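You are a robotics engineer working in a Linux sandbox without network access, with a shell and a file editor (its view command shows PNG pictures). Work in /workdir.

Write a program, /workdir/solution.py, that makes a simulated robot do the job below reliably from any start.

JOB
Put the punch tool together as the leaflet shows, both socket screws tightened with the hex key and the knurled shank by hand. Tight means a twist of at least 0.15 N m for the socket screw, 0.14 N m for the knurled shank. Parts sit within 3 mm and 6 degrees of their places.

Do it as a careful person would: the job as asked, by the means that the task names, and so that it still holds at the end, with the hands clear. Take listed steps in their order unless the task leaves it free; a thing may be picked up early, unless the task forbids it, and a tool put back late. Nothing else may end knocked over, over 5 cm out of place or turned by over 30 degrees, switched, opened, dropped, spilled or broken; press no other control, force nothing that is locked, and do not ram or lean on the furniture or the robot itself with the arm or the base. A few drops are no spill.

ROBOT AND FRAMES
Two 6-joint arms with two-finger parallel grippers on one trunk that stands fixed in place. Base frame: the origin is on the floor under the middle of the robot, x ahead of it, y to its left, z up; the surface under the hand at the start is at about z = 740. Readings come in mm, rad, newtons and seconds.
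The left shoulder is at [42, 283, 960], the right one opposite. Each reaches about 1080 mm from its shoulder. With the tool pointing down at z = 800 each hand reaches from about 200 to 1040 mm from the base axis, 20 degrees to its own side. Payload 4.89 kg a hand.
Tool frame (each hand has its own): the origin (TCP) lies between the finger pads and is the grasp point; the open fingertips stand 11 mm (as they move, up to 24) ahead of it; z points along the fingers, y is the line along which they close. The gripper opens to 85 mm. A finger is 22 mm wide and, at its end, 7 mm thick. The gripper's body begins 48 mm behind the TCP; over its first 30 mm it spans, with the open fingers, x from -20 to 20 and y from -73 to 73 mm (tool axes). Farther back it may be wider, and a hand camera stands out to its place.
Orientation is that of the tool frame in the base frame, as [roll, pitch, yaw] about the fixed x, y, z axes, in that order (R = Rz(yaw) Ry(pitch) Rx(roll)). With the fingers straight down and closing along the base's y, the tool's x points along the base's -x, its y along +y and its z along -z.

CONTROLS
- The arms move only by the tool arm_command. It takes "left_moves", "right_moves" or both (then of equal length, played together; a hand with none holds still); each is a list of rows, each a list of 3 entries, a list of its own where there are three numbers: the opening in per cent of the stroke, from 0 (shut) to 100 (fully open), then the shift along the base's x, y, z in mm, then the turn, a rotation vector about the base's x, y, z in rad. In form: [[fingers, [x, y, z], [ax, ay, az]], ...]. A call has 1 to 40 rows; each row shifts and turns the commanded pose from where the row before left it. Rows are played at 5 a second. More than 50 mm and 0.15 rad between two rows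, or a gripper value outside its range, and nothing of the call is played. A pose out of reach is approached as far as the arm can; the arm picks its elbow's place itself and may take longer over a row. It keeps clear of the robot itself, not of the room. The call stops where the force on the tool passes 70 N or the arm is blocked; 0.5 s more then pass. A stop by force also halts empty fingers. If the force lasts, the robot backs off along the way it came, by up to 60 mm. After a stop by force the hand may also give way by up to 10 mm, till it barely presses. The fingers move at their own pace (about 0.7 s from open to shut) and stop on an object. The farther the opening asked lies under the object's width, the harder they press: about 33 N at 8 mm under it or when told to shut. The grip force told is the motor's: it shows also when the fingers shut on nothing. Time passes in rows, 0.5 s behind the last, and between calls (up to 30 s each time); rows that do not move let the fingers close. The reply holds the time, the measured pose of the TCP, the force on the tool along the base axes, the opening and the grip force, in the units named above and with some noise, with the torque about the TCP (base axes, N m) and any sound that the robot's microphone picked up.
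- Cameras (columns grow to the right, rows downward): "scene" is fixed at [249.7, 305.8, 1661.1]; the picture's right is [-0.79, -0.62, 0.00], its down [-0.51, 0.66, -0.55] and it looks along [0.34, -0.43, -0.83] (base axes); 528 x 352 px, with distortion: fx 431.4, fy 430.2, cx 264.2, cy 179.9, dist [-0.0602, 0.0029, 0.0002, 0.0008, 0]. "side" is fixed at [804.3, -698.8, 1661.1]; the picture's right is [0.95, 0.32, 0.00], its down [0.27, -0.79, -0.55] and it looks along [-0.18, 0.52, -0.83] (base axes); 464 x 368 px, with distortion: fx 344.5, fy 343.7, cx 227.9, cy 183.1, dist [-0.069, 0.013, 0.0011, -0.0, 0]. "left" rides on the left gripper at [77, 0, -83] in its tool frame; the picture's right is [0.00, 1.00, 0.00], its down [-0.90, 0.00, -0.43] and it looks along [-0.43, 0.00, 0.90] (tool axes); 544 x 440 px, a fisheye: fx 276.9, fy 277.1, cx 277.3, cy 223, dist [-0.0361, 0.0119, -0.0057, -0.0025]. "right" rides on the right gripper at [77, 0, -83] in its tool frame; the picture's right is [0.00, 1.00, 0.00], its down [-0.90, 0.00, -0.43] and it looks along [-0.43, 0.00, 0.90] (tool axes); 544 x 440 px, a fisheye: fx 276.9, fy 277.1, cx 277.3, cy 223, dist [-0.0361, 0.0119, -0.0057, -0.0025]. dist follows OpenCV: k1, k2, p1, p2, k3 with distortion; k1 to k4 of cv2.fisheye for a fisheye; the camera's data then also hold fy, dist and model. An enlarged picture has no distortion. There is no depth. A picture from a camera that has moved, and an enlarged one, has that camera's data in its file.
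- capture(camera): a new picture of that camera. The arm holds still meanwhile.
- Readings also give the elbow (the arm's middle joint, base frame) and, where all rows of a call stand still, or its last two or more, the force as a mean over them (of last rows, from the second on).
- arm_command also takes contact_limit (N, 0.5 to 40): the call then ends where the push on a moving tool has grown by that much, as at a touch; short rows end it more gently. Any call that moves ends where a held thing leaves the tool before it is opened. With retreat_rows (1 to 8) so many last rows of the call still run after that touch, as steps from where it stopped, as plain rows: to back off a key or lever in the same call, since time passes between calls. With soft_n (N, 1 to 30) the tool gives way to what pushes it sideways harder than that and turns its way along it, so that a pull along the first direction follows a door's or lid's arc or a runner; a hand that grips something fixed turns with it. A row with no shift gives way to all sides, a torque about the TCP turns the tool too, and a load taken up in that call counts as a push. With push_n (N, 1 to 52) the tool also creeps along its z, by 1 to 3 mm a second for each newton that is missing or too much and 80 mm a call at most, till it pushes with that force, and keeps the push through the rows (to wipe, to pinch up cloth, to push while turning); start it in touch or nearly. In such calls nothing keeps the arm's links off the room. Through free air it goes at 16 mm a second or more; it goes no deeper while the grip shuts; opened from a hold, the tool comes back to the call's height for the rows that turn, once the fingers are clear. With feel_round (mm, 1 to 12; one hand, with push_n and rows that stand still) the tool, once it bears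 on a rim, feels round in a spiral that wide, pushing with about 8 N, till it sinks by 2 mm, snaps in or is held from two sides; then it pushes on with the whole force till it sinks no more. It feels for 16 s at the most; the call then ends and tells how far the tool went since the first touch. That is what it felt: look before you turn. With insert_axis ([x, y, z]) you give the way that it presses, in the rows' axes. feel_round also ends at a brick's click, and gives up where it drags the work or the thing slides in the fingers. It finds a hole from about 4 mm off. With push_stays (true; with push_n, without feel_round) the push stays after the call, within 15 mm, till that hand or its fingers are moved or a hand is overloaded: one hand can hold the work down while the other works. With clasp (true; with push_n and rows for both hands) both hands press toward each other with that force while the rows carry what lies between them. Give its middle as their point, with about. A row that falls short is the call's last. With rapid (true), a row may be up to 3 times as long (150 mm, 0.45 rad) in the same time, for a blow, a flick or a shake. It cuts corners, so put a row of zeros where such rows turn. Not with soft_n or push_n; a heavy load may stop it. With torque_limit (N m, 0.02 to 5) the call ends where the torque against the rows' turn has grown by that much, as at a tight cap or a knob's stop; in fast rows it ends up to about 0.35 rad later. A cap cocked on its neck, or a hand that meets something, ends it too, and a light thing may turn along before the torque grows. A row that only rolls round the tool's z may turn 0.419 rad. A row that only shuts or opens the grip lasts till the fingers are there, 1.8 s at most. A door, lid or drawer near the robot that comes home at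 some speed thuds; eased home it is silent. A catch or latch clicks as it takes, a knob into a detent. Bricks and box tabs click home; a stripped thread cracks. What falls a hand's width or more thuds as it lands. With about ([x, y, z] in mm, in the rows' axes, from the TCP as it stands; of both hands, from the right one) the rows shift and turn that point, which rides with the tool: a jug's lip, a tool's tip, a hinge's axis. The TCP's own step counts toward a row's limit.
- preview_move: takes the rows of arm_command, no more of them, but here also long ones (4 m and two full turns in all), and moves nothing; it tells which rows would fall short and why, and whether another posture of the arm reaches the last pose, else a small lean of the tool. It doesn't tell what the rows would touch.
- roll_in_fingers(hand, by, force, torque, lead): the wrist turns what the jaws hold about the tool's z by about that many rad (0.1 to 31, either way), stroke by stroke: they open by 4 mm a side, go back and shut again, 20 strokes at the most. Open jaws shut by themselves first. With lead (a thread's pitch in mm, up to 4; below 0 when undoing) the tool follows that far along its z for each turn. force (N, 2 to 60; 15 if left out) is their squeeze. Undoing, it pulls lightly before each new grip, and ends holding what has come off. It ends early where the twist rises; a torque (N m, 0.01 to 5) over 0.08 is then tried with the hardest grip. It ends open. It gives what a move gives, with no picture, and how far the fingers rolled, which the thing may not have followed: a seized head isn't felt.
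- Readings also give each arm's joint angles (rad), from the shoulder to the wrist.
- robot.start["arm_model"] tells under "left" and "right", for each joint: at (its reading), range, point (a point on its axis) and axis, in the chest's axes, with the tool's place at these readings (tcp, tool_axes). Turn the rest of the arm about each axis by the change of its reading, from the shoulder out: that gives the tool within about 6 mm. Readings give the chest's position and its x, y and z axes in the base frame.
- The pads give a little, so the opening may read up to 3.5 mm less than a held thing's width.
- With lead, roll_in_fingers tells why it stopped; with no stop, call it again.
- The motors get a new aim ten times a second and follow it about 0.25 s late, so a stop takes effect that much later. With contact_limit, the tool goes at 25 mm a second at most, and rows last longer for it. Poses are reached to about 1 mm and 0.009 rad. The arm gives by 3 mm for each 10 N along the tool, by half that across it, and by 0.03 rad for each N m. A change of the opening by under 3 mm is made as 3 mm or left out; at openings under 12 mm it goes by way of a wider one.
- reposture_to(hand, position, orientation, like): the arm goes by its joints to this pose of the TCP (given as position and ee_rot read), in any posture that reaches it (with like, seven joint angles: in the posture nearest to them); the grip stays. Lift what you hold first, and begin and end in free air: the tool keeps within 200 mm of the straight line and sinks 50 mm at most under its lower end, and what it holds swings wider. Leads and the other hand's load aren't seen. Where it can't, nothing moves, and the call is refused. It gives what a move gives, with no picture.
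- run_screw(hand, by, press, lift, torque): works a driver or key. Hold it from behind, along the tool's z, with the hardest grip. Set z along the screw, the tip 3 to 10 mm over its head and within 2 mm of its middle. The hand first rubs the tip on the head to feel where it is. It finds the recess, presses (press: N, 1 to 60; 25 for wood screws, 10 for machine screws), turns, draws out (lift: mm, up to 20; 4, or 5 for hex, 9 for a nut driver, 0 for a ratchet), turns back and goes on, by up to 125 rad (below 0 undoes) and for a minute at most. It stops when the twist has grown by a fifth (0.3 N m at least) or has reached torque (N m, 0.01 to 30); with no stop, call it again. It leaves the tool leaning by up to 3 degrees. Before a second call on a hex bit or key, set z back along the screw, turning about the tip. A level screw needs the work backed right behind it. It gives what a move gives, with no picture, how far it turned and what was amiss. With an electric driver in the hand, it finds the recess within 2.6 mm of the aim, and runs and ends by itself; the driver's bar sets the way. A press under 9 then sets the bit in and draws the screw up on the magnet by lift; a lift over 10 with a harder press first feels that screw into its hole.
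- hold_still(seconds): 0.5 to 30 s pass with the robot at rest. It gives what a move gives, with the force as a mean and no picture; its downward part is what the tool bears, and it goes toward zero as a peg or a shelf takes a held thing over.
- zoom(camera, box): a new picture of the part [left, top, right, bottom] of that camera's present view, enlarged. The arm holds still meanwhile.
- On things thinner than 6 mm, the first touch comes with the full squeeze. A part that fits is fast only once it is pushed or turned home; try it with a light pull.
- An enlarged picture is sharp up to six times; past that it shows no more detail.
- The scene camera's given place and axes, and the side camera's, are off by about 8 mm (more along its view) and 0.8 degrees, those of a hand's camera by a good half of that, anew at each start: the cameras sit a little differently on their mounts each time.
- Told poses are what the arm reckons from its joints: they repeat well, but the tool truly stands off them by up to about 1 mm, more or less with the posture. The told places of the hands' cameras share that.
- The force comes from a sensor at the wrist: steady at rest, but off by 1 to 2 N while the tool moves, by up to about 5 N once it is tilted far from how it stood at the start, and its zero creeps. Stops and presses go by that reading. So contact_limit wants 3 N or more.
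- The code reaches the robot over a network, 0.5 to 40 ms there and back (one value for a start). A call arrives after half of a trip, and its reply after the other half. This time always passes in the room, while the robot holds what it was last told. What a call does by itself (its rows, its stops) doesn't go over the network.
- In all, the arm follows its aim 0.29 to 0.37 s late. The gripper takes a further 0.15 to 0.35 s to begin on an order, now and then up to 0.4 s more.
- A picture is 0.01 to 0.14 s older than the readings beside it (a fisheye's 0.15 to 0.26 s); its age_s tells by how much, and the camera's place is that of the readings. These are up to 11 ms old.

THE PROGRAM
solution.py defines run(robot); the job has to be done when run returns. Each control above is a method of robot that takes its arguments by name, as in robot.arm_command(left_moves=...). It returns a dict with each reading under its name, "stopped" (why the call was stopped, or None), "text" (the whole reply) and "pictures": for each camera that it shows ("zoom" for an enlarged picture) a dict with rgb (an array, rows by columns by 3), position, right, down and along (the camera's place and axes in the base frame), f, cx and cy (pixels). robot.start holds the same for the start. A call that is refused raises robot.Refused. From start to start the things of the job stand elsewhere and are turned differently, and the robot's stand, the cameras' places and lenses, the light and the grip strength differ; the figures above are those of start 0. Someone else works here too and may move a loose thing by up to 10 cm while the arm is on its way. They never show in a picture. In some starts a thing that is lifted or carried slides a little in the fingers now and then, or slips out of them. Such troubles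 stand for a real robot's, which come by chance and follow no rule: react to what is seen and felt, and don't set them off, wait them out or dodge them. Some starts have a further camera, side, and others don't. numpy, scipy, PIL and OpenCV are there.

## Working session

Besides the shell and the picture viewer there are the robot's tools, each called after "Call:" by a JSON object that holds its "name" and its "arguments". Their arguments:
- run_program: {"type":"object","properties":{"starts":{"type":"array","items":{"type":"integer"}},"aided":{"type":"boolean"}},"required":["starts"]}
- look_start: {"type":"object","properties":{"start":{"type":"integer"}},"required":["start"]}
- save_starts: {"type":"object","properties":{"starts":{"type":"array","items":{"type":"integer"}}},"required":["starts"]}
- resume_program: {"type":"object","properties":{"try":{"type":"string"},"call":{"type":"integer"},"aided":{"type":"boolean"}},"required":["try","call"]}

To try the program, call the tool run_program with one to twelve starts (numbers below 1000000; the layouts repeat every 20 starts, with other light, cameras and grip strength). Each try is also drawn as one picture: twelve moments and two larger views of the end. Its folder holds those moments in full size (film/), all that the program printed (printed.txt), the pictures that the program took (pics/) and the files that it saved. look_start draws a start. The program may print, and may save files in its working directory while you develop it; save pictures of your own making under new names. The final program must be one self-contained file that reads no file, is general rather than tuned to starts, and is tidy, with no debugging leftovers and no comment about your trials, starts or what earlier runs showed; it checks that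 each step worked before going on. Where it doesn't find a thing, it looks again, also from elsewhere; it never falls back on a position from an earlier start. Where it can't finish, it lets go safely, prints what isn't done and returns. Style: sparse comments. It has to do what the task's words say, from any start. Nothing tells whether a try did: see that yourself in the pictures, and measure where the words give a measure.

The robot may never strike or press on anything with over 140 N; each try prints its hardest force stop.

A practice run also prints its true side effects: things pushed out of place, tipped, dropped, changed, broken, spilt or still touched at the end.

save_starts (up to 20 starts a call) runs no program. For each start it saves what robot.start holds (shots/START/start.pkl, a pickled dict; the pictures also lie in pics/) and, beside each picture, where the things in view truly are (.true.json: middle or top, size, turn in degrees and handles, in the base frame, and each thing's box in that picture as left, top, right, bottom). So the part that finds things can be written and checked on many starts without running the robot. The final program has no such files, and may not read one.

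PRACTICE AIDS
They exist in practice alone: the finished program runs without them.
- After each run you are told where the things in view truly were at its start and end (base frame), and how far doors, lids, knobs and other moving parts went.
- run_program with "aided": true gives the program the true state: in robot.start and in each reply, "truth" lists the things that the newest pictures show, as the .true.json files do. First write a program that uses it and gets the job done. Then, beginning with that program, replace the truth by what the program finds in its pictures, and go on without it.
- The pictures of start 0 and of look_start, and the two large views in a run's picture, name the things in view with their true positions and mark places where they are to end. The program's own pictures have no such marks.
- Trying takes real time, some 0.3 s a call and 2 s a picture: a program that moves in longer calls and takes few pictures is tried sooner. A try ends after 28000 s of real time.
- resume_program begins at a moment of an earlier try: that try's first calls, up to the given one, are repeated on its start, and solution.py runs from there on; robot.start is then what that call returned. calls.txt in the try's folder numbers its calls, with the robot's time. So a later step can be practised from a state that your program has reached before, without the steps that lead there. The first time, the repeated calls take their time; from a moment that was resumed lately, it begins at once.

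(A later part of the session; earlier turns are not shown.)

```bash
cd /workdir && cat src/a_geometry.py src/b_parts.py
```

```text
"""Assembles the punch tool. Lengths are in mm, angles in rad, poses are 4 x 4 matrices."""
import functools
import itertools

import cv2
import numpy as np
from numpy.linalg import inv, norm
from scipy.optimize import least_squares
from scipy.spatial.transform import Rotation

PI = np.pi
X, Y, Z = np.eye(3)
HANDS = ('left', 'right')
TABLE = 740.0


# ---------------------------------------------------------------- geometry

def pose(place=(0, 0, 0), turn=(0, 0, 0)):
    T = np.eye(4)
    T[:3, :3] = cv2.Rodrigues(np.array(turn, float))[0]
    T[:3, 3] = place
    return T


def apply(T, points):
    return np.asarray(points, float) @ T[:3, :3].T + T[:3, 3]


def unit(v):
    return v / (norm(v, axis=-1, keepdims=True) + 1e-12)


def frame(place, z, x=X):
    """The pose with this z axis whose x axis is nearest to x."""
    z = unit(np.asarray(z, float))
    y = np.cross(z, x)
    y = unit(y if norm(y) > 1e-6 else np.cross(z, np.roll(x, 1)))
    T = pose(place)
    T[:3, :3] = np.c_[np.cross(y, z), y, z]
    return T


def downward(place, yaw=0.0):
    """The tool's pose with the fingers straight down and the camera facing that way."""
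    return frame(place, -Z, -heading(yaw))


def turn_between(A, B):
    return Rotation.from_matrix(B[:3, :3] @ A[:3, :3].T).as_rotvec()


def turned_about(point, turn):
    return pose(point, turn) @ pose(-np.asarray(point, float))


def heading(angle):
    return np.array([np.cos(angle), np.sin(angle), 0.0])


def bearing(v):
    return np.arctan2(v[1], v[0])


def angle_between(a, b):
    return np.arctan2(norm(np.cross(a, b)), a @ b)


def steps(a, b, step):
    n = max(1, int(round(abs(b - a) / step)))
    return a + (b - a) * (np.arange(n) + 0.5) / n


def between(A, B, step, turn):
    """Poses on the straight way from A to B, without A."""
    shift, spin = B[:3, 3] - A[:3, 3], turn_between(A, B)
    shares = np.linspace(0, 1, int(max(norm(shift) / step, norm(spin) / turn)) + 2)[1:]
    return [pose(k * shift) @ turned_about(A[:3, 3], k * spin) @ A for k in shares]


def densely(path, step=25.0, turn=0.2):
    return [path[0]] + [T for A, B in zip(path, path[1:]) for T in between(A, B, step, turn)]


def raised(T, by):
    return pose(Z * by) @ T


def on_table(T):
    return pose((*T[:2, 3], TABLE), Z * bearing(T[:3, 0]))


def rectangle(low, high):
    return cv2.convexHull(np.float32(list(itertools.product(*zip(low[:2], high[:2])))))


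def outside(*beyond):
    """The signed distance from a body, given how far a point lies beyond each of its faces."""
    return np.sqrt(sum(np.maximum(b, 0) ** 2 for b in beyond)) + np.minimum(functools.reduce(np.maximum, beyond), 0)


class Box:
    def __init__(self, low, high, at=None):
        self.half = (np.array(high, float) - low) / 2
        self.at = (pose() if at is None else at) @ pose(low + self.half)
        self.back = inv(self.at)

    def distance(self, points):
        p = apply(self.back, points)
        return outside(*(abs(p[..., i]) - self.half[i] for i in range(3)))

    def edges(self, eye, step):
        points, tangents = [], []
        for i, a, b in itertools.product(range(3), (-1, 1), (-1, 1)):
            along = np.eye(3)[i]
            s = steps(-self.half[i], self.half[i], 2.5 * step)[:, None]
            points.append(np.roll([0, a, b], i) * self.half + s * along)
            tangents.append(0 * s + along)
        return apply(self.at, np.vstack(points)), np.vstack(tangents) @ self.at[:3, :3].T


class Cylinder:
    """Along z. A negative chamfer flares outward, as at the mouth of a hole."""

    def __init__(self, radius, low, high, chamfer=0.0, at=None):
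        self.radius, self.low, self.high, self.chamfer = radius, low, high, chamfer
        self.half = np.array([radius, radius, (high - low) / 2])
        self.at = (pose() if at is None else at) @ pose(Z * (low + high) / 2)
        self.back = inv(self.at)

    def distance(self, points):
        p = apply(self.back, points)
        side = np.hypot(p[..., 0], p[..., 1]) - self.radius
        end = abs(p[..., 2]) - self.half[2]
        if self.chamfer < 0:
            return np.maximum(np.minimum(side, (side - end + self.chamfer) * 0.707), end - 2)
        return np.maximum(outside(side, end), (side + end + self.chamfer) * 0.707)

    def edges(self, eye, step):
        r, h, c = self.radius, self.half[2], self.chamfer
        rings = [(r - c, h), (r, h - abs(c))] if abs(c) > 0.35 else [(r - c / 2, h - abs(c) / 2)]
        t = steps(0, 2 * PI, min(0.3, step / r))
        out, along = np.c_[np.cos(t), np.sin(t), 0 * t], np.c_[-np.sin(t), np.cos(t), 0 * t]
        points = [out * radius + Z * z * side for radius, z in rings for side in (-1, 1)]
        tangents = [along] * len(points)
        e = apply(self.back, eye)
        if c >= 0 and norm(e[:2]) > r:
            s = steps(c - h, h - c, step)[:, None]
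            for side in (-1, 1):
                angle = np.arctan2(e[1], e[0]) + side * np.arccos(r / norm(e[:2]))
                points.append(r * heading(angle) + s * Z)
                tangents.append(0 * s + Z)
        return apply(self.at, np.vstack(points)), np.vstack(tangents) @ self.at[:3, :3].T


def hole(radius, low, high, x=0.0, y=0.0, chamfer=0.01):
    return Cylinder(radius, low, high, -chamfer, pose((x, y, 0)))


class Shape:
    def __init__(self, name, solids, holes=(), colour=None, step=None):
        self.name, self.solids, self.holes, self.colour = name, solids, list(holes), colour
        signs = np.array(list(itertools.product((-1, 1), repeat=3)))
        corners = [apply(s.at, signs * s.half) for s in solids]
        self.low, self.high = np.min(corners, (0, 1)), np.max(corners, (0, 1))
        self.middle = (self.low + self.high) / 2
        self.size, self.bounds = self.high - self.low, Box(self.low, self.high)
        self.round = all(isinstance(s, Cylinder) and s.at[2, 2] == 1 for s in solids)
        self.step = step or float(np.clip(norm(self.size) / 60, 0.8, 1.5))
        self.depths = np.r_[np.geomspace(0.5, 12, 9), np.arange(17, min(140, norm(self.size)), 7)][:, None]

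    def skin(self):
        return np.vstack(self.skins)

    def skins(self):
        """Points all over the surface of each solid."""
        found = []
        for solid in self.solids:
            step = np.clip(0.7 * solid.half.min() + 0.02 * solid.half.max(), 3, 7)
            p = np.array(list(itertools.product(*(np.linspace(-h, h, int(2 * h / step) + 2) for h in solid.half))))
            p = p[(abs(p) > solid.half - 1e-6).any(1)]
            if isinstance(solid, Cylinder):
                p[:, :2] *= solid.radius / np.maximum(solid.radius, norm(p[:, :2], axis=1, keepdims=True))
            found.append(apply(solid.at, p))
        return found

    def distance(self, points, hollow=False):
        d = np.min([s.distance(points) for s in self.solids], 0)
        for h in self.holes if hollow else ():
            d = np.maximum(d, -h.distance(points))
        return d

    def outline(self, eye):
        """Points on the edges that show from the eye, with their tangents and weights."""
        found = [s.edges(eye, self.step) for s in self.solids + self.holes]
        points, tangents = (np.vstack(v) for v in zip(*found))
        sight = unit(eye - points)
        rays = points[:, None] + sight[:, None] * self.depths
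        seen = self.distance(rays, hollow=True).min(1) > -0.03
        return points[seen], tangents[seen], norm(np.cross(sight, tangents), axis=1)[seen]


class Thing:
    def __init__(self, shape, at):
        self.shape, self.at = shape, at

    def __iter__(self):
        return iter((self.shape, self.at))

    @property
    def middle(self):
        return apply(self.at, self.shape.middle)

    @property
    def skin(self):
        return apply(self.at, self.shape.skin)

    @property
    def axes(self):
        return self.at @ pose(self.shape.middle)

    @property
    def lying(self):
        return abs(self.at[2, 2]) < 0.8

    @property
    def dots(self):
        return self.skin[::len(self.shape.skin) // 25 + 1]

    def gap(self, points, most=30.0, hollow=False):
        """How near the points come to the thing."""
        local = apply(inv(self.at), points)
        local = local[(abs(local - self.shape.middle) < self.shape.size / 2 + max(most, 0)).all(1)]
        return self.shape.distance(local, hollow).min(initial=most) if len(local) else most


# ---------------------------------------------------------------- the parts

def pair(radius, low, high, x, y, chamfer=0.01):
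    return [hole(radius, low, high, x, side * y, chamfer) for side in (-1, 1)]


BASE = Shape('base', [Box((-42, -105, 0), (42, 105, 28))],
             pair(8.15, 6, 28, -8, 82, 1) + pair(10.15, 14, 28, -8, 48, 1)
             + pair(4.15, 14, 28, 20, 48, 1) + pair(4.15, 14, 28, 20, 18, 1), 'grey')
DOWEL = Shape('dowel pin', [Cylinder(4, 0, 38, 1)], colour='grey')
BUTTON = Shape('die button', [Cylinder(10, 0, 24, 1)], [hole(4.5, 0, 24)], 'grey')
STRIPPER = Shape('stripper plate', [Box((-27, -62, 13), (27, 62, 19)), Box((3.3, -62, 0), (27, 62, 13))],
                 pair(5, 13, 19, -13, 48) + pair(4.3, 1.2, 19, 15, 48) + pair(4.3, 0, 2.4, 15, 48, 1.2)
                 + pair(4.3, 1.2, 19, 15, 18) + pair(4.3, 0, 2.4, 15, 18, 1.2), 'grey')
SCREW = Shape('socket screw', [Cylinder(3.9, 0, 27, 0.3), Cylinder(6.5, 27, 35, 0.3)], [hole(3.2, 31, 35)], 'grey')
PILLAR = Shape('guide pillar', [Cylinder(8, 0, 110, 2)], colour='grey')
SPRING = Shape('die spring', [Cylinder(12.8, 0, 41)], [hole(8.75, 0, 41)], 'red')
BUSH = Shape('guide bush', [Cylinder(14, 0, 4, 0.5), Cylinder(11, 3, 24, 0.5)], [hole(8.2, 0, 24, chamfer=0.5)], 'gold')
BAR = Shape('punch bar', [Box((-15, -100, 0), (15, 100, 12))],
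            pair(11.2, 0, 12, 0, 82, 1) + pair(4.5, 0, 12, 0, 48, 1), 'grey')
PUNCH = Shape('round punch', [Cylinder(4, 0, 42), Cylinder(7, 42, 50, 0.5)], colour='gold')
HEAD = Shape('head plate', [Box((-15, -100, 0), (15, 100, 7)), Cylinder(4.9, 6, 19, 1)], pair(8.7, 0, 7, 0, 82), 'blue')
SHANK = Shape('knurled shank', [Cylinder(13.5, 0, 13, 0.3), Cylinder(13.4, 2, 36.3, 2)], colour='grey')
RACK = Shape('rack', [Box((-45, -100, 0), (45, 100, 32)), Box((-45, -118, 0), (45, 118, 12))],
             [hole(5.2, 14, 32, x, y) for x in (-25, 25) for y in (-75, -25, 25, 75) if min(x, y) < 0]
             + [hole(9.2, 14, 32, 25, y) for y in (25, 75)])
TRESTLE = Shape('trestle', [Box((-58, -82, 0), (58, 82, 12))]
                + [Box((-46, y - 4.5, 0), (46, y + 4.5, 20)) for y in (-62, 62)])
STAND = Shape('key stand', [Box((-14, -14, 0), (14, 14, 56)), Box((-25, -30, 0), (25, 30, 12))], [hole(5.5, 14, 56)])
BLADE = Shape('blade', [Box((-2.95, -1.7, 0), (2.95, 1.7, 125), pose(turn=Z * k * PI / 3)) for k in range(3)], step=0.4)
KEY = Shape('hex key', [Cylinder(3.3, 0, 130), Cylinder(9, -42.3, 42.3, 2, pose(Z * 130, Y * PI / 2))], colour='gold')
MARGIN = Shape('lower margin of the leaflet', [Box((0, -210, 0), (30, 210, 1))], colour='grey')
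SHEET = Shape('sheet', [Box((0, -210, 0), (1, 210, 297), pose(turn=Y * 0.47))])
LEAFLET = Shape('leaflet', [Box((-4, y - 36, 0), (20, y + 36, 305), pose(turn=Y * 0.47))
                            for y in steps(-216, 216, 72)], colour='grey')

# In the leaflet's order: the part, where its foot sits on the base, and how far above that it starts to enter.
STEPS = [(shape, (x, side * y, z), entry) for shape, x, y, z, entry in (
    (DOWEL, 20, 48, 14, 14), (BUTTON, -8, 48, 14, 14), (STRIPPER, 5, 0, 28, 24), (SCREW, 20, 18, 27.5, 19.5),
    (PILLAR, -8, 82, 5, 23), (SPRING, -8, 82, 28, 87), (BUSH, -8, 82, 69, 46), (BAR, -8, 0, 73, 42),
    (PUNCH, -8, 48, 43, 42), (HEAD, -8, 0, 93, 22), (SHANK, -8, 0, 105, 7)) for side in ((-1, 1) if y else (0,))]
KIT = [shape for shape, _, _ in STEPS] + [KEY]
PLATES = (STRIPPER, BAR, HEAD)
PRESS_FITS = (DOWEL, BUTTON, BAR)
LOOKALIKES = {DOWEL: [SCREW], SCREW: [DOWEL], BUTTON: [SHANK]}
TUMBLES = {STRIPPER: (Y * PI / 2, Y * PI, -0.41 * Y), BAR: (Y * PI / 2,), HEAD: (Y * PI / 2, Y * PI, 2.27 * Y),
           KEY: (1.525 * X,)}
SHANK_THREAD, SHANK_PITCH = 5.0, 1.5
HOLE_FLOOR = 14

# The width between the pads, the height of the fingertips in a straight grip, and that of a slanted grip.
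GRIPS = {DOWEL: (8, 24, 31), BUTTON: (20, 15.5, 22), STRIPPER: (54, 3, 14.5), SCREW: (13, 28, 31), PILLAR: (16, 82, 65),
         SPRING: (25, 24, 28), BUSH: (22, 9, 21), BAR: (30, -4, 1.5), PUNCH: (14, 42.5, 46), HEAD: (30, -4, 1.5),
         SHANK: (27, 17, 24), KEY: (18, 106, 100)}


def fingertip(opening):
    """How far the fingertips stand ahead of the TCP."""
    return np.sqrt(57 ** 2 - (opening / 2 - 5) ** 2) - 32.8


@functools.cache
def gripper(opening):
    """Its first four solids are the fingers' ends."""
    h, t = opening / 2, fingertip(opening)
    finger = [((-11, h, t - 38), (11, h + 7, t)), ((-7.5, h + 7, t - 40), (7.5, h + 13, t - 6)),
              ((-15, h, t - 46), (15, h + 20, t - 38)), ((-16, h - 2, t - 60), (16, h + 33, t - 46)),
              ((-20, 0.6 * h, t - 76), (20, min(76, h + 46), t - 60)),
              ((-20, 0, -103), (20, min(76, h + 63), min(-50, t - 74)))]
    solids = [Box(low, high, pose(turn=Z * side)) for low, high in finger for side in (0, PI)]
    return Shape('gripper', solids + [Box((-20, -30, -70), (20, 30, -48)), Cylinder(39, -215, -103),
                                      Box((-58, -17, -126), (-33, 17, -86)), Box((62, -18, -122), (92, 18, -85)),
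                                      Box((36, -18, -130), (101, 18, -102))])
```

```bash
cd /workdir && cat src/c_vision.py src/d_survey.py
```

```text
# ---------------------------------------------------------------- pictures

VIVID = ('gold', 'red')
MOUNT_SPREAD = [4, 4, 7, 0.012, 0.012, 0.012]


def sample(image, pixels):
    flat = pixels.reshape(-1, pixels.shape[-2], 2).astype(np.float32)
    values = cv2.remap(image, flat, None, cv2.INTER_LINEAR)
    return values.reshape(pixels.shape[:-1] + image.shape[2:])


def blur(image, sigma):
    return cv2.GaussianBlur(image, (0, 0), sigma)


def doubled(normals):
    """Directions at twice their angle, so that light-to-dark equals dark-to-light."""
    a, b = normals[..., 0], normals[..., 1]
    return np.stack([a * a - b * b, 2 * a * b], -1)


def chroma(image):
    """Red over green and green over blue, as logarithms: shadows hardly change them."""
    return -np.diff(np.log(image.astype(np.float32) + 5), axis=-1)


def edge_field(rgb, sigma):
    """At each pixel the edge's direction (doubled) times a strength that saturates at 1."""
    image = blur(rgb.astype(np.float32), sigma)
    level = 8 * (blur(image, 8) + 15)
    mix = np.float32([[1 / 3, 1 / 3, 1 / 3], [0.9, 0, -0.9], [0.4, -0.8, 0.4]])
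    gx, gy = (cv2.transform(cv2.Sobel(image, -1, *d) / level, mix) for d in ((1, 0), (0, 1)))
    xx, yy, xy = (gx * gx).sum(2), (gy * gy).sum(2), (gx * gy).sum(2)
    size = np.sqrt(xx + yy)
    return np.dstack([xx - yy, 2 * xy]) / (size * (size + 0.025) + 4e-4)[..., None]


def tint(colour, off_wood):
    """From 0 to 1, how well a chroma, taken relative to the bench's wood, suits a colour."""
    a, b = off_wood[..., 0], off_wood[..., 1]
    rules = {'grey': lambda: np.minimum(-(a + b) / 0.28 - 0.15, 3.5 + (a + b) / 0.25),
             'blue': lambda: -(a + b) / 0.4 - 1.4,
             'red': lambda: (a - np.maximum(b, 0)) / 0.3 - 0.2,
             'gold': lambda: b / 0.3 - 0.25,
             'wood': lambda: 1.5 - abs(a + b) / 0.15}
    return np.clip(rules[colour](), 0, 1)


class Calibration:
    """What is measured about one hand: its camera's offset, its own, and how wood looks to it."""

    def __init__(self):
        self.mount, self.bias, self.wood = np.zeros(6), np.zeros(3), None


class View:
    """A picture from a hand camera; the screens are what stood in front of it."""

    def __init__(self, picture, calibration, screens=()):
        self.rgb = np.asarray(picture['rgb'])
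        self.told = pose(picture['position'])
        axes = np.c_[picture['right'], picture['down'], picture['along']]
        self.told[:3, :3] = Rotation.from_matrix(axes).as_matrix()
        self.focal = np.array([picture['f'], picture.get('fy', picture['f'])], float)
        self.centre = np.array([picture['cx'], picture['cy']], float)
        self.fisheye = picture['dist'] if picture.get('model') == 'fisheye' else None
        self.calibration, self.screens, self.fields = calibration, list(screens), {}

    @property
    def camera(self):
        return pose(self.calibration.bias) @ self.told @ pose(*self.calibration.mount.reshape(2, 3))

    @property
    def eye(self):
        return self.camera[:3, 3]

    def project(self, points):
        p = apply(inv(self.camera), points)
        if self.fisheye is None:
            return p[..., :2] / np.maximum(p[..., 2:], 1) * self.focal + self.centre
        r = norm(p[..., :2], axis=-1, keepdims=True) + 1e-9
        t = np.minimum(np.arctan2(r, p[..., 2:]), 1.4)
        bent = t * np.polyval([*self.fisheye[::-1], 1], t * t)
        return p[..., :2] / r * bent * self.focal + self.centre

    def scale(self, point):
        """Pixels for each mm at that point."""
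        side = unit(np.cross(point - self.eye, self.camera[:3, 1]))
        return norm(self.project(point + side) - self.project(point))

    def shows(self, points, others=()):
        pixels = self.project(points)
        seen = ((pixels > 3) & (pixels < np.array(self.rgb.shape[1::-1]) - 4)).all(-1)
        along = 1 + np.linspace(0, 1, 60)[:, None] ** 1.3 * (norm(self.eye - points, axis=1)[:, None, None] - 45)
        rays = points[:, None] + unit(self.eye - points)[:, None] * along
        middle, width = rays.mean(0), norm(points - points.mean(0), axis=1).max() + 3
        for shape, at in itertools.chain(self.screens, others):
            back = inv(at)
            if shape.bounds.distance(apply(back, middle)).min() < width:
                near = shape.distance(apply(back, middle)) < width
                seen &= shape.distance(apply(back, rays[:, near]), hollow=True).min(1, initial=1) > -0.3
        return seen

    def covered(self, things, rim):
        mask = np.zeros(self.rgb.shape[:2], np.uint8)
        for shape, at in things:
            for skin in shape.skins:
                sight = apply(inv(self.camera) @ at, skin)
                points = apply(at, skin[sight[:, 2] > np.maximum(25, 0.5 * norm(sight, axis=1))])
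                if len(points):
                    hull = cv2.convexHull(np.round(self.project(points)).astype(np.int32))
                    cv2.polylines(cv2.fillConvexPoly(mask, hull, 1), [hull], True, 1, rim)
        return mask > 0

    def uncovered(self, things=()):
        """For a whole view: 1 where it shows neither the gripper nor any of the things."""
        free = np.zeros(self.rgb.shape[:2], np.float32)
        cv2.circle(free, tuple(self.centre.astype(int).tolist()), int(0.9 * self.focal[0]), 1, -1)
        if things:
            colour = chroma(self.rgb) - self.calibration.wood
            vivid = cv2.dilate(blur(sum(tint(c, colour) for c in VIVID), 1), np.ones((15, 15))) > 0.85
            free *= vivid | ~self.covered(things, 3)
            free *= ~self.covered([t for t in things if t.shape.colour in VIVID], 3)
        return free * ~self.covered(self.screens, 11)

    def field(self, sigma=0.0):
        """The edge field, smoothed by sigma pixels."""
        if 0 not in self.fields:
            self.fields[0] = edge_field(self.rgb, 1.0 if self.fisheye is None else 0.6)
        key = round(2 * sigma) / 2
        if key not in self.fields:
            self.fields[key] = blur(self.fields[0], key)
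        return self.fields[key]

    def near(self, radius):
        """For each of eight directions, the clearest edge within about that many pixels."""
        key = 'near', int(np.clip(radius, 0, 20))
        if key not in self.fields:
            turns = np.arange(8) * PI / 4
            along = self.field() @ np.float32([np.cos(turns), np.sin(turns)])
            along = np.maximum(2 * along - norm(self.field(), axis=2, keepdims=True), 0)
            widened = cv2.dilate((255 * along).astype(np.uint8), np.ones((2 * key[1] + 1,) * 2))
            self.fields[key] = blur(widened, 0.3 + key[1] / 2)
        return self.fields[key]

    def edges(self, shape, at, others):
        """The shape's edges that show: points and tangents in its own frame, and weights."""
        local, tangents, weights = shape.outline(apply(inv(at), self.eye))
        seen = self.shows(apply(at, local), others) if len(local) else []
        return local[seen], tangents[seen], weights[seen]

    def support(self, poses, local, tangents, weights, radius):
        """For each pose, the weight of those edges that have a match within the radius."""
        some = slice(None, None, len(local) // 110 + 1)
        pixels, ahead = (self.project(p[some] @ poses[:, :3, :3].transpose(0, 2, 1) + poses[:, None, :3, 3])
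                         for p in (local, local + 0.1 * tangents))
        du, dv = np.moveaxis(ahead - pixels, -1, 0)
        direction = np.round(np.arctan2(-du, dv) * 8 / PI).astype(int) % 8
        cells = np.clip(np.round(pixels), 0, np.array(self.rgb.shape[1::-1]) - 1).astype(int)
        inside = (abs(cells - pixels) < 1).all(-1)
        return (self.near(radius)[cells[..., 1], cells[..., 0], direction] * inside) @ weights[some] * some.step / 255

    def trace(self, shape, at, others=()):
        """The shape's edges that show: points in its own frame, pixels, normals and weights."""
        local, tangents, weights = self.edges(shape, at, others)
        pixels = self.project(apply(at, local))
        along = unit(self.project(apply(at, local + 0.1 * tangents)) - pixels)
        return local, pixels, along[:, ::-1] * [1, -1], weights


def nearest_edges(view, pixels, normals, reach):
    """How far along each normal the best edge lies, and how clear it is."""
    step = max(0.5, reach / 10)
    offsets = np.arange(-20, 21) * step
    field = sample(view.field(step / 2 if step > 1 else 0), pixels[:, None] + normals[:, None] * offsets[:, None])
    answer = np.maximum((field * doubled(normals)[:, None]).sum(-1), 0)
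    a, b, c = answer[:, :-2], answer[:, 1:-1], answer[:, 2:]
    worth = b * (b >= a) * (b > c) * np.exp(-0.5 * (offsets[1:-1] / reach) ** 2)
    best = np.arange(len(pixels)), worth.argmax(1)
    fine = (a[best] - c[best]) / (2 * (a[best] - 2 * b[best] + c[best]) - 1e-9)
    return offsets[1:-1][best[1]] + step * np.clip(fine, -1, 1), worth[best]


def refine(shape, start, views, spread, reach=2.0, others=(), axes=None, mount=None, slack=0.25):
    """Fits a pose to the edges in the views; returns it with the share of edges that agree.

    spread holds the expected error of start along and about the given axes. With mount,
    the camera's offset is fitted too, in place."""
    axes = pose(apply(start, shape.middle)) if axes is None else axes
    inner = inv(axes) @ start
    origin = np.zeros(6) if mount is None else mount.copy()
    sigma = np.r_[spread, [] if mount is None else MOUNT_SPREAD]
    n = len(sigma)
    q = np.zeros(n + 2 * len(views))
    scales = [v.scale(apply(start, shape.middle)) for v in views]

    def posed(q):
        d = q[:n] * sigma
        if mount is not None:
            mount[:] = origin + d[6:]
        return axes @ pose(d[:3], d[3:6]) @ inner

    score = 0.0
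    for stage in np.geomspace(reach, 0.35, 3 if reach < 3 else 5):
        traces = [v.trace(shape, posed(q), others) for v in views]
        for _ in range(4):
            H, g, agree, total = np.eye(len(q)), -q.copy(), 0.0, 10.0
            for k, (view, scale, (local, _, normals, weights)) in enumerate(zip(views, scales, traces)):
                if len(local) < 5:
                    continue
                own = slice(n + 2 * k, n + 2 * k + 2)
                J = np.zeros((len(local), len(q)))
                nudged = [view.project(apply(posed(q + 1e-3 * e), local)) for e in np.eye(len(q))[:n]]
                pixels = view.project(apply(posed(q), local))
                J[:, :n] = ((np.array(nudged) - pixels) * normals).sum(-1).T / (1e-3 * scale)
                J[:, own] = normals * slack
                width = max(stage * scale, 1.2)
                gap, clear = nearest_edges(view, pixels + q[own] * slack * scale, normals, width)
                w = weights * clear * min(1.0, 60 / weights.sum()) / (0.8 * width / scale) ** 2
                H += J.T @ (J * w[:, None])
                g += J.T @ (w * gap / scale)
                agree, total = agree + weights @ clear, total + weights.sum()
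            q += np.linalg.solve(H, g)
            score = agree / total
    return posed(q), score


def search(shape, start, views, spread, others=(), axes=None, slack=0.25):
    """As refine, but first tries thousands of poses, so that start may be far off."""
    axes = pose(apply(start, shape.middle)) if axes is None else axes
    random = np.random.default_rng(0)
    kept, best = np.zeros((1, 6)), start
    for jitter, width, keep in ((1.2, 1.3, 60), (0.4, 0.8, 20), (0.15, 0.5, 10), (0.06, 0.3, 1)):
        tried = np.vstack([kept, random.choice(kept, 2500) + jitter * random.normal(size=(2500, 6))])
        moves = np.tile(pose(), (len(tried), 1, 1))
        moves[:, :3, 3] = (tried * spread)[:, :3]
        moves[:, :3, :3] = Rotation.from_rotvec((tried * spread)[:, 3:]).as_matrix()
        poses = axes @ moves @ inv(axes) @ start
        scores = -0.002 * (tried ** 2).sum(1)
        for view in views:
            local, tangents, weights = view.edges(shape, best, others)
            radius = width * max(1, spread[0] / 5) * view.scale(apply(best, shape.middle))
            scores += view.support(poses, local, tangents, weights, radius) / (weights.sum() + 20) / len(views)
        kept, best = tried[np.argsort(-scores)[:keep]], poses[scores.argmax()]
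    return refine(shape, best, views, spread, 1.0, others, axes, slack=slack)


def align(shape, rough, views, mount):
    """Fits the pose of a large thing together with the camera's offset, which is changed in place."""
    dots, sigma = Thing(shape, pose()).dots, np.r_[10, 10, 3, 0.06, MOUNT_SPREAD]
    seen = [v.project(apply(search(shape, rough, [v], [9, 9, 4, 0.005, 0.005, 0.04])[0], dots)) for v in views]

    def posed(q):
        mount[:] = (q * sigma)[4:]
        return rough @ pose(q[:3] * sigma[:3], Z * q[3] * sigma[3])

    def misfit(q):
        points = apply(posed(q), dots)
        return np.r_[q, np.ravel([v.project(points) - pixels for v, pixels in zip(views, seen)]) / 8]

    start = posed(least_squares(misfit, np.zeros(10), loss='soft_l1').x)
    return refine(shape, start, views, [8, 8, 5, 0.002, 0.002, 0.03], 4, mount=mount)


def anchor(view, things, point, screens, reach):
    """Shifts the view until the things, above all those near the point, show where they are; returns the score."""
    found = []
    for shape, at in things:
        local, pixels, normals, weights = view.trace(shape, at, [t for t in things + screens if t.at is not at])
        found.append((pixels, doubled(normals), weights / (1 + (norm(apply(at, local) - point, axis=1) / 25) ** 2)))
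    pixels, directions, weights = (np.concatenate(v) for v in zip(*found))
    if len(pixels) < 20:
        return 0.0
    grid = np.moveaxis(np.indices((17, 17)) - 8, 0, -1).reshape(-1, 2)
    for step in np.array([reach / 8, 0.09]) * view.scale(point):
        field = sample(view.field(max(1.0, 0.7 * step)), pixels + step * grid[:, None])
        scores = (field * directions).sum(-1) @ weights / weights.sum()
        view.centre += step * grid[scores.argmax()]
    return scores.max()


def wood_in(views):
    """The chroma of the bench, which fills most of these whole views."""
    values = np.vstack([chroma(blur(v.rgb, 1))[v.uncovered() > 0][::7] for v in views])
    warmth = values.sum(1)
    return np.median(values[warmth > np.percentile(warmth, 80) - 0.2], 0)


class Survey:
    """Joins whole views into maps of level planes, without the known things, and finds shapes in them."""

    def __init__(self, views, cell, known=()):
        self.views, self.cell, self.maps = views, cell, {}
        self.free = [v.uncovered(known) for v in views]

    def flatten(self, view, free, grid, height):
        """The cells that the view covers, its weighted layers there, and last the weight."""
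        eye = view.eye
        low, high = ((eye[:2] + side * 1.3 * (eye[2] - height) - grid[0, 0]) / self.cell for side in (-1, 1))
        part = tuple(slice(int(np.clip(a, 0, n - 9)), int(np.clip(b, 9, n))) for a, b, n in zip(low, high, grid.shape))
        spots = grid[part]
        pixels = view.project(np.dstack([spots, np.full(spots.shape[:2], height)]))
        slant = norm(spots - eye[:2], axis=2) / (eye[2] - height)
        weight = np.float32(np.maximum(2 * blur(sample(free, pixels), 2) - 1, 0) / (0.3 + slant ** 2) ** 2)
        rgb = sample(blur(view.rgb, self.cell / 3.5), pixels)
        weight[rgb[..., 1] > 235] *= 0.1
        layers = np.dstack([edge_field(rgb, 0.5), chroma(rgb) - view.calibration.wood, np.ones_like(weight)])
        return part, layers * weight[..., None]

    def at(self, height, within):
        """On a level plane: the cells' places, the edge field, the chroma relative to wood, and what is seen."""
        key = 2 * round(height / 2), within.tobytes()
        if key not in self.maps:
            low, high = within.min((0, 1)) - 60, within.max((0, 1)) + 60
            grid = np.moveaxis(np.mgrid[low[0]:high[0]:self.cell, low[1]:high[1]:self.cell], 0, -1)
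            total = np.zeros(grid.shape[:2] + (5,), np.float32)
            for view, free in zip(self.views, self.free):
                part, layers = self.flatten(view, free, grid, key[0])
                total[part] += layers
            self.maps = {key: [grid, *np.split(total / (total[..., 4:] + 0.01), [2, 4], -1)]}
        return self.maps[key]

    def top(self, within):
        """The outline of the bench's top, 25 mm in from its edges."""
        grid, _, colour, seen = self.at(TABLE, within)
        wood = (tint('wood', colour) * seen[..., 0] > 0.7).astype(np.uint8)
        wood = cv2.erode(cv2.medianBlur(wood, 5), np.ones((int(50 / self.cell) | 1,) * 2))
        _, labels, sizes, _ = cv2.connectedComponentsWithStats(wood)
        return cv2.convexHull(grid[labels == 1 + sizes[1:, cv2.CC_STAT_AREA].argmax()].astype(np.float32))

    def template(self, shape, rest, half):
        """The shape from straight above: its edges, its body against its surround, and their height."""
        back = inv(rest)
        points, tangents, weights = shape.outline(apply(back, Z * 1e5))
        points, tangents = apply(rest, points), unit((tangents @ rest[:3, :3].T)[:, :2])
        spots = (np.moveaxis(np.indices((2 * half + 1,) * 2), 0, -1) - half) * self.cell
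        top = points[:, 2].max()
        body = np.min([shape.distance(apply(back, np.dstack([spots, np.full(spots.shape[:2], z)])), not shape.round)
                       for z in top - np.arange(0.5, 20, 2)], 0) < 0
        ring = (cv2.dilate(body.astype(np.uint8), np.ones((int(13 / self.cell) | 1,) * 2)) > 0) & ~body
        lying = shape.round and abs(rest[2, 2]) < 0.7
        weights = weights * (lying | (points[:, 2] > top - 14))
        height = apply(rest, shape.middle)[2] if lying else weights @ points[:, 2] / weights.sum()
        contrast = np.float32(body / body.sum() - 0.7 * ring / ring.sum())
        return points[:, :2], tangents, weights / weights.sum(), contrast, height

    def find(self, shape, rest, within, count=1, span=2 * PI):
        """The likeliest (score, thing) of a shape that rests so, anywhere within an outline."""
        rest = pose(-apply(rest, shape.middle) * (X + Y)) @ rest
        reach = norm(apply(rest, shape.skin)[:, :2], axis=1).max()
        half = int(reach / self.cell) + 6
        points, tangents, weights, body, height = self.template(shape, rest, half)
        grid, field, colour, _ = self.at(height, within)
        layers = np.dstack([blur(field, 0.8), tint(shape.colour, colour) if shape.colour else 0 * field[..., 0]])
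        layers = cv2.copyMakeBorder(layers, *[half] * 4, cv2.BORDER_CONSTANT)
        best, best_yaw = np.zeros((2, *grid.shape[:2]))
        standing = shape.round and abs(rest[2, 2]) > 0.99
        for yaw in [0] if standing else steps(-span / 2, span / 2, 2.5 * self.cell / reach):
            R = pose(turn=Z * yaw)[:2, :2]
            kernel = np.zeros(body.shape + (3,), np.float32)
            i, j = np.round(points @ R.T / self.cell + half).astype(int).T
            np.add.at(kernel[..., :2], (i, j), doubled(tangents @ R.T) * [1, -1] * weights[:, None])
            kernel[..., 2] = cv2.warpAffine(body, cv2.getRotationMatrix2D((half, half), np.degrees(yaw), 1), body.shape)
            score = cv2.matchTemplate(layers, kernel, cv2.TM_CCORR)
            best_yaw[score > best] = yaw
            best = np.maximum(best, score)
        best *= cv2.fillConvexPoly(0 * best, ((within - grid[0, 0]) / self.cell)[..., ::-1].astype(np.int32), 1)
        found = []
        for _ in range(count):
            cell = np.unravel_index(best.argmax(), best.shape)
            found.append((best[cell], Thing(shape, pose((*grid[cell], 0), Z * best_yaw[cell]) @ rest)))
            cv2.circle(best, (int(cell[1]), int(cell[0])), int(max(0.7 * reach, 12) / self.cell), -1, -1)
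        return found


def resting(shape, floor=TABLE):
    """The ways in which a part can rest on a level surface, over the origin: upright, lying, upside down, aslant."""
    if shape.round:
        first, last = shape.solids[0], shape.solids[-1]
        span = last.low if last.radius > first.radius else last.high - first.high * (first is not last)
        turns = Y * (PI / 2 - np.arctan2(last.radius - first.radius, span)), Y * PI
    else:
        turns = TUMBLES[shape]
    rests = [pose(turn=turn) @ pose(-shape.middle) for turn in (0 * Z, *turns)]
    return [raised(rest, floor - apply(rest, shape.skin)[:, 2].min()) for rest in rests]
```

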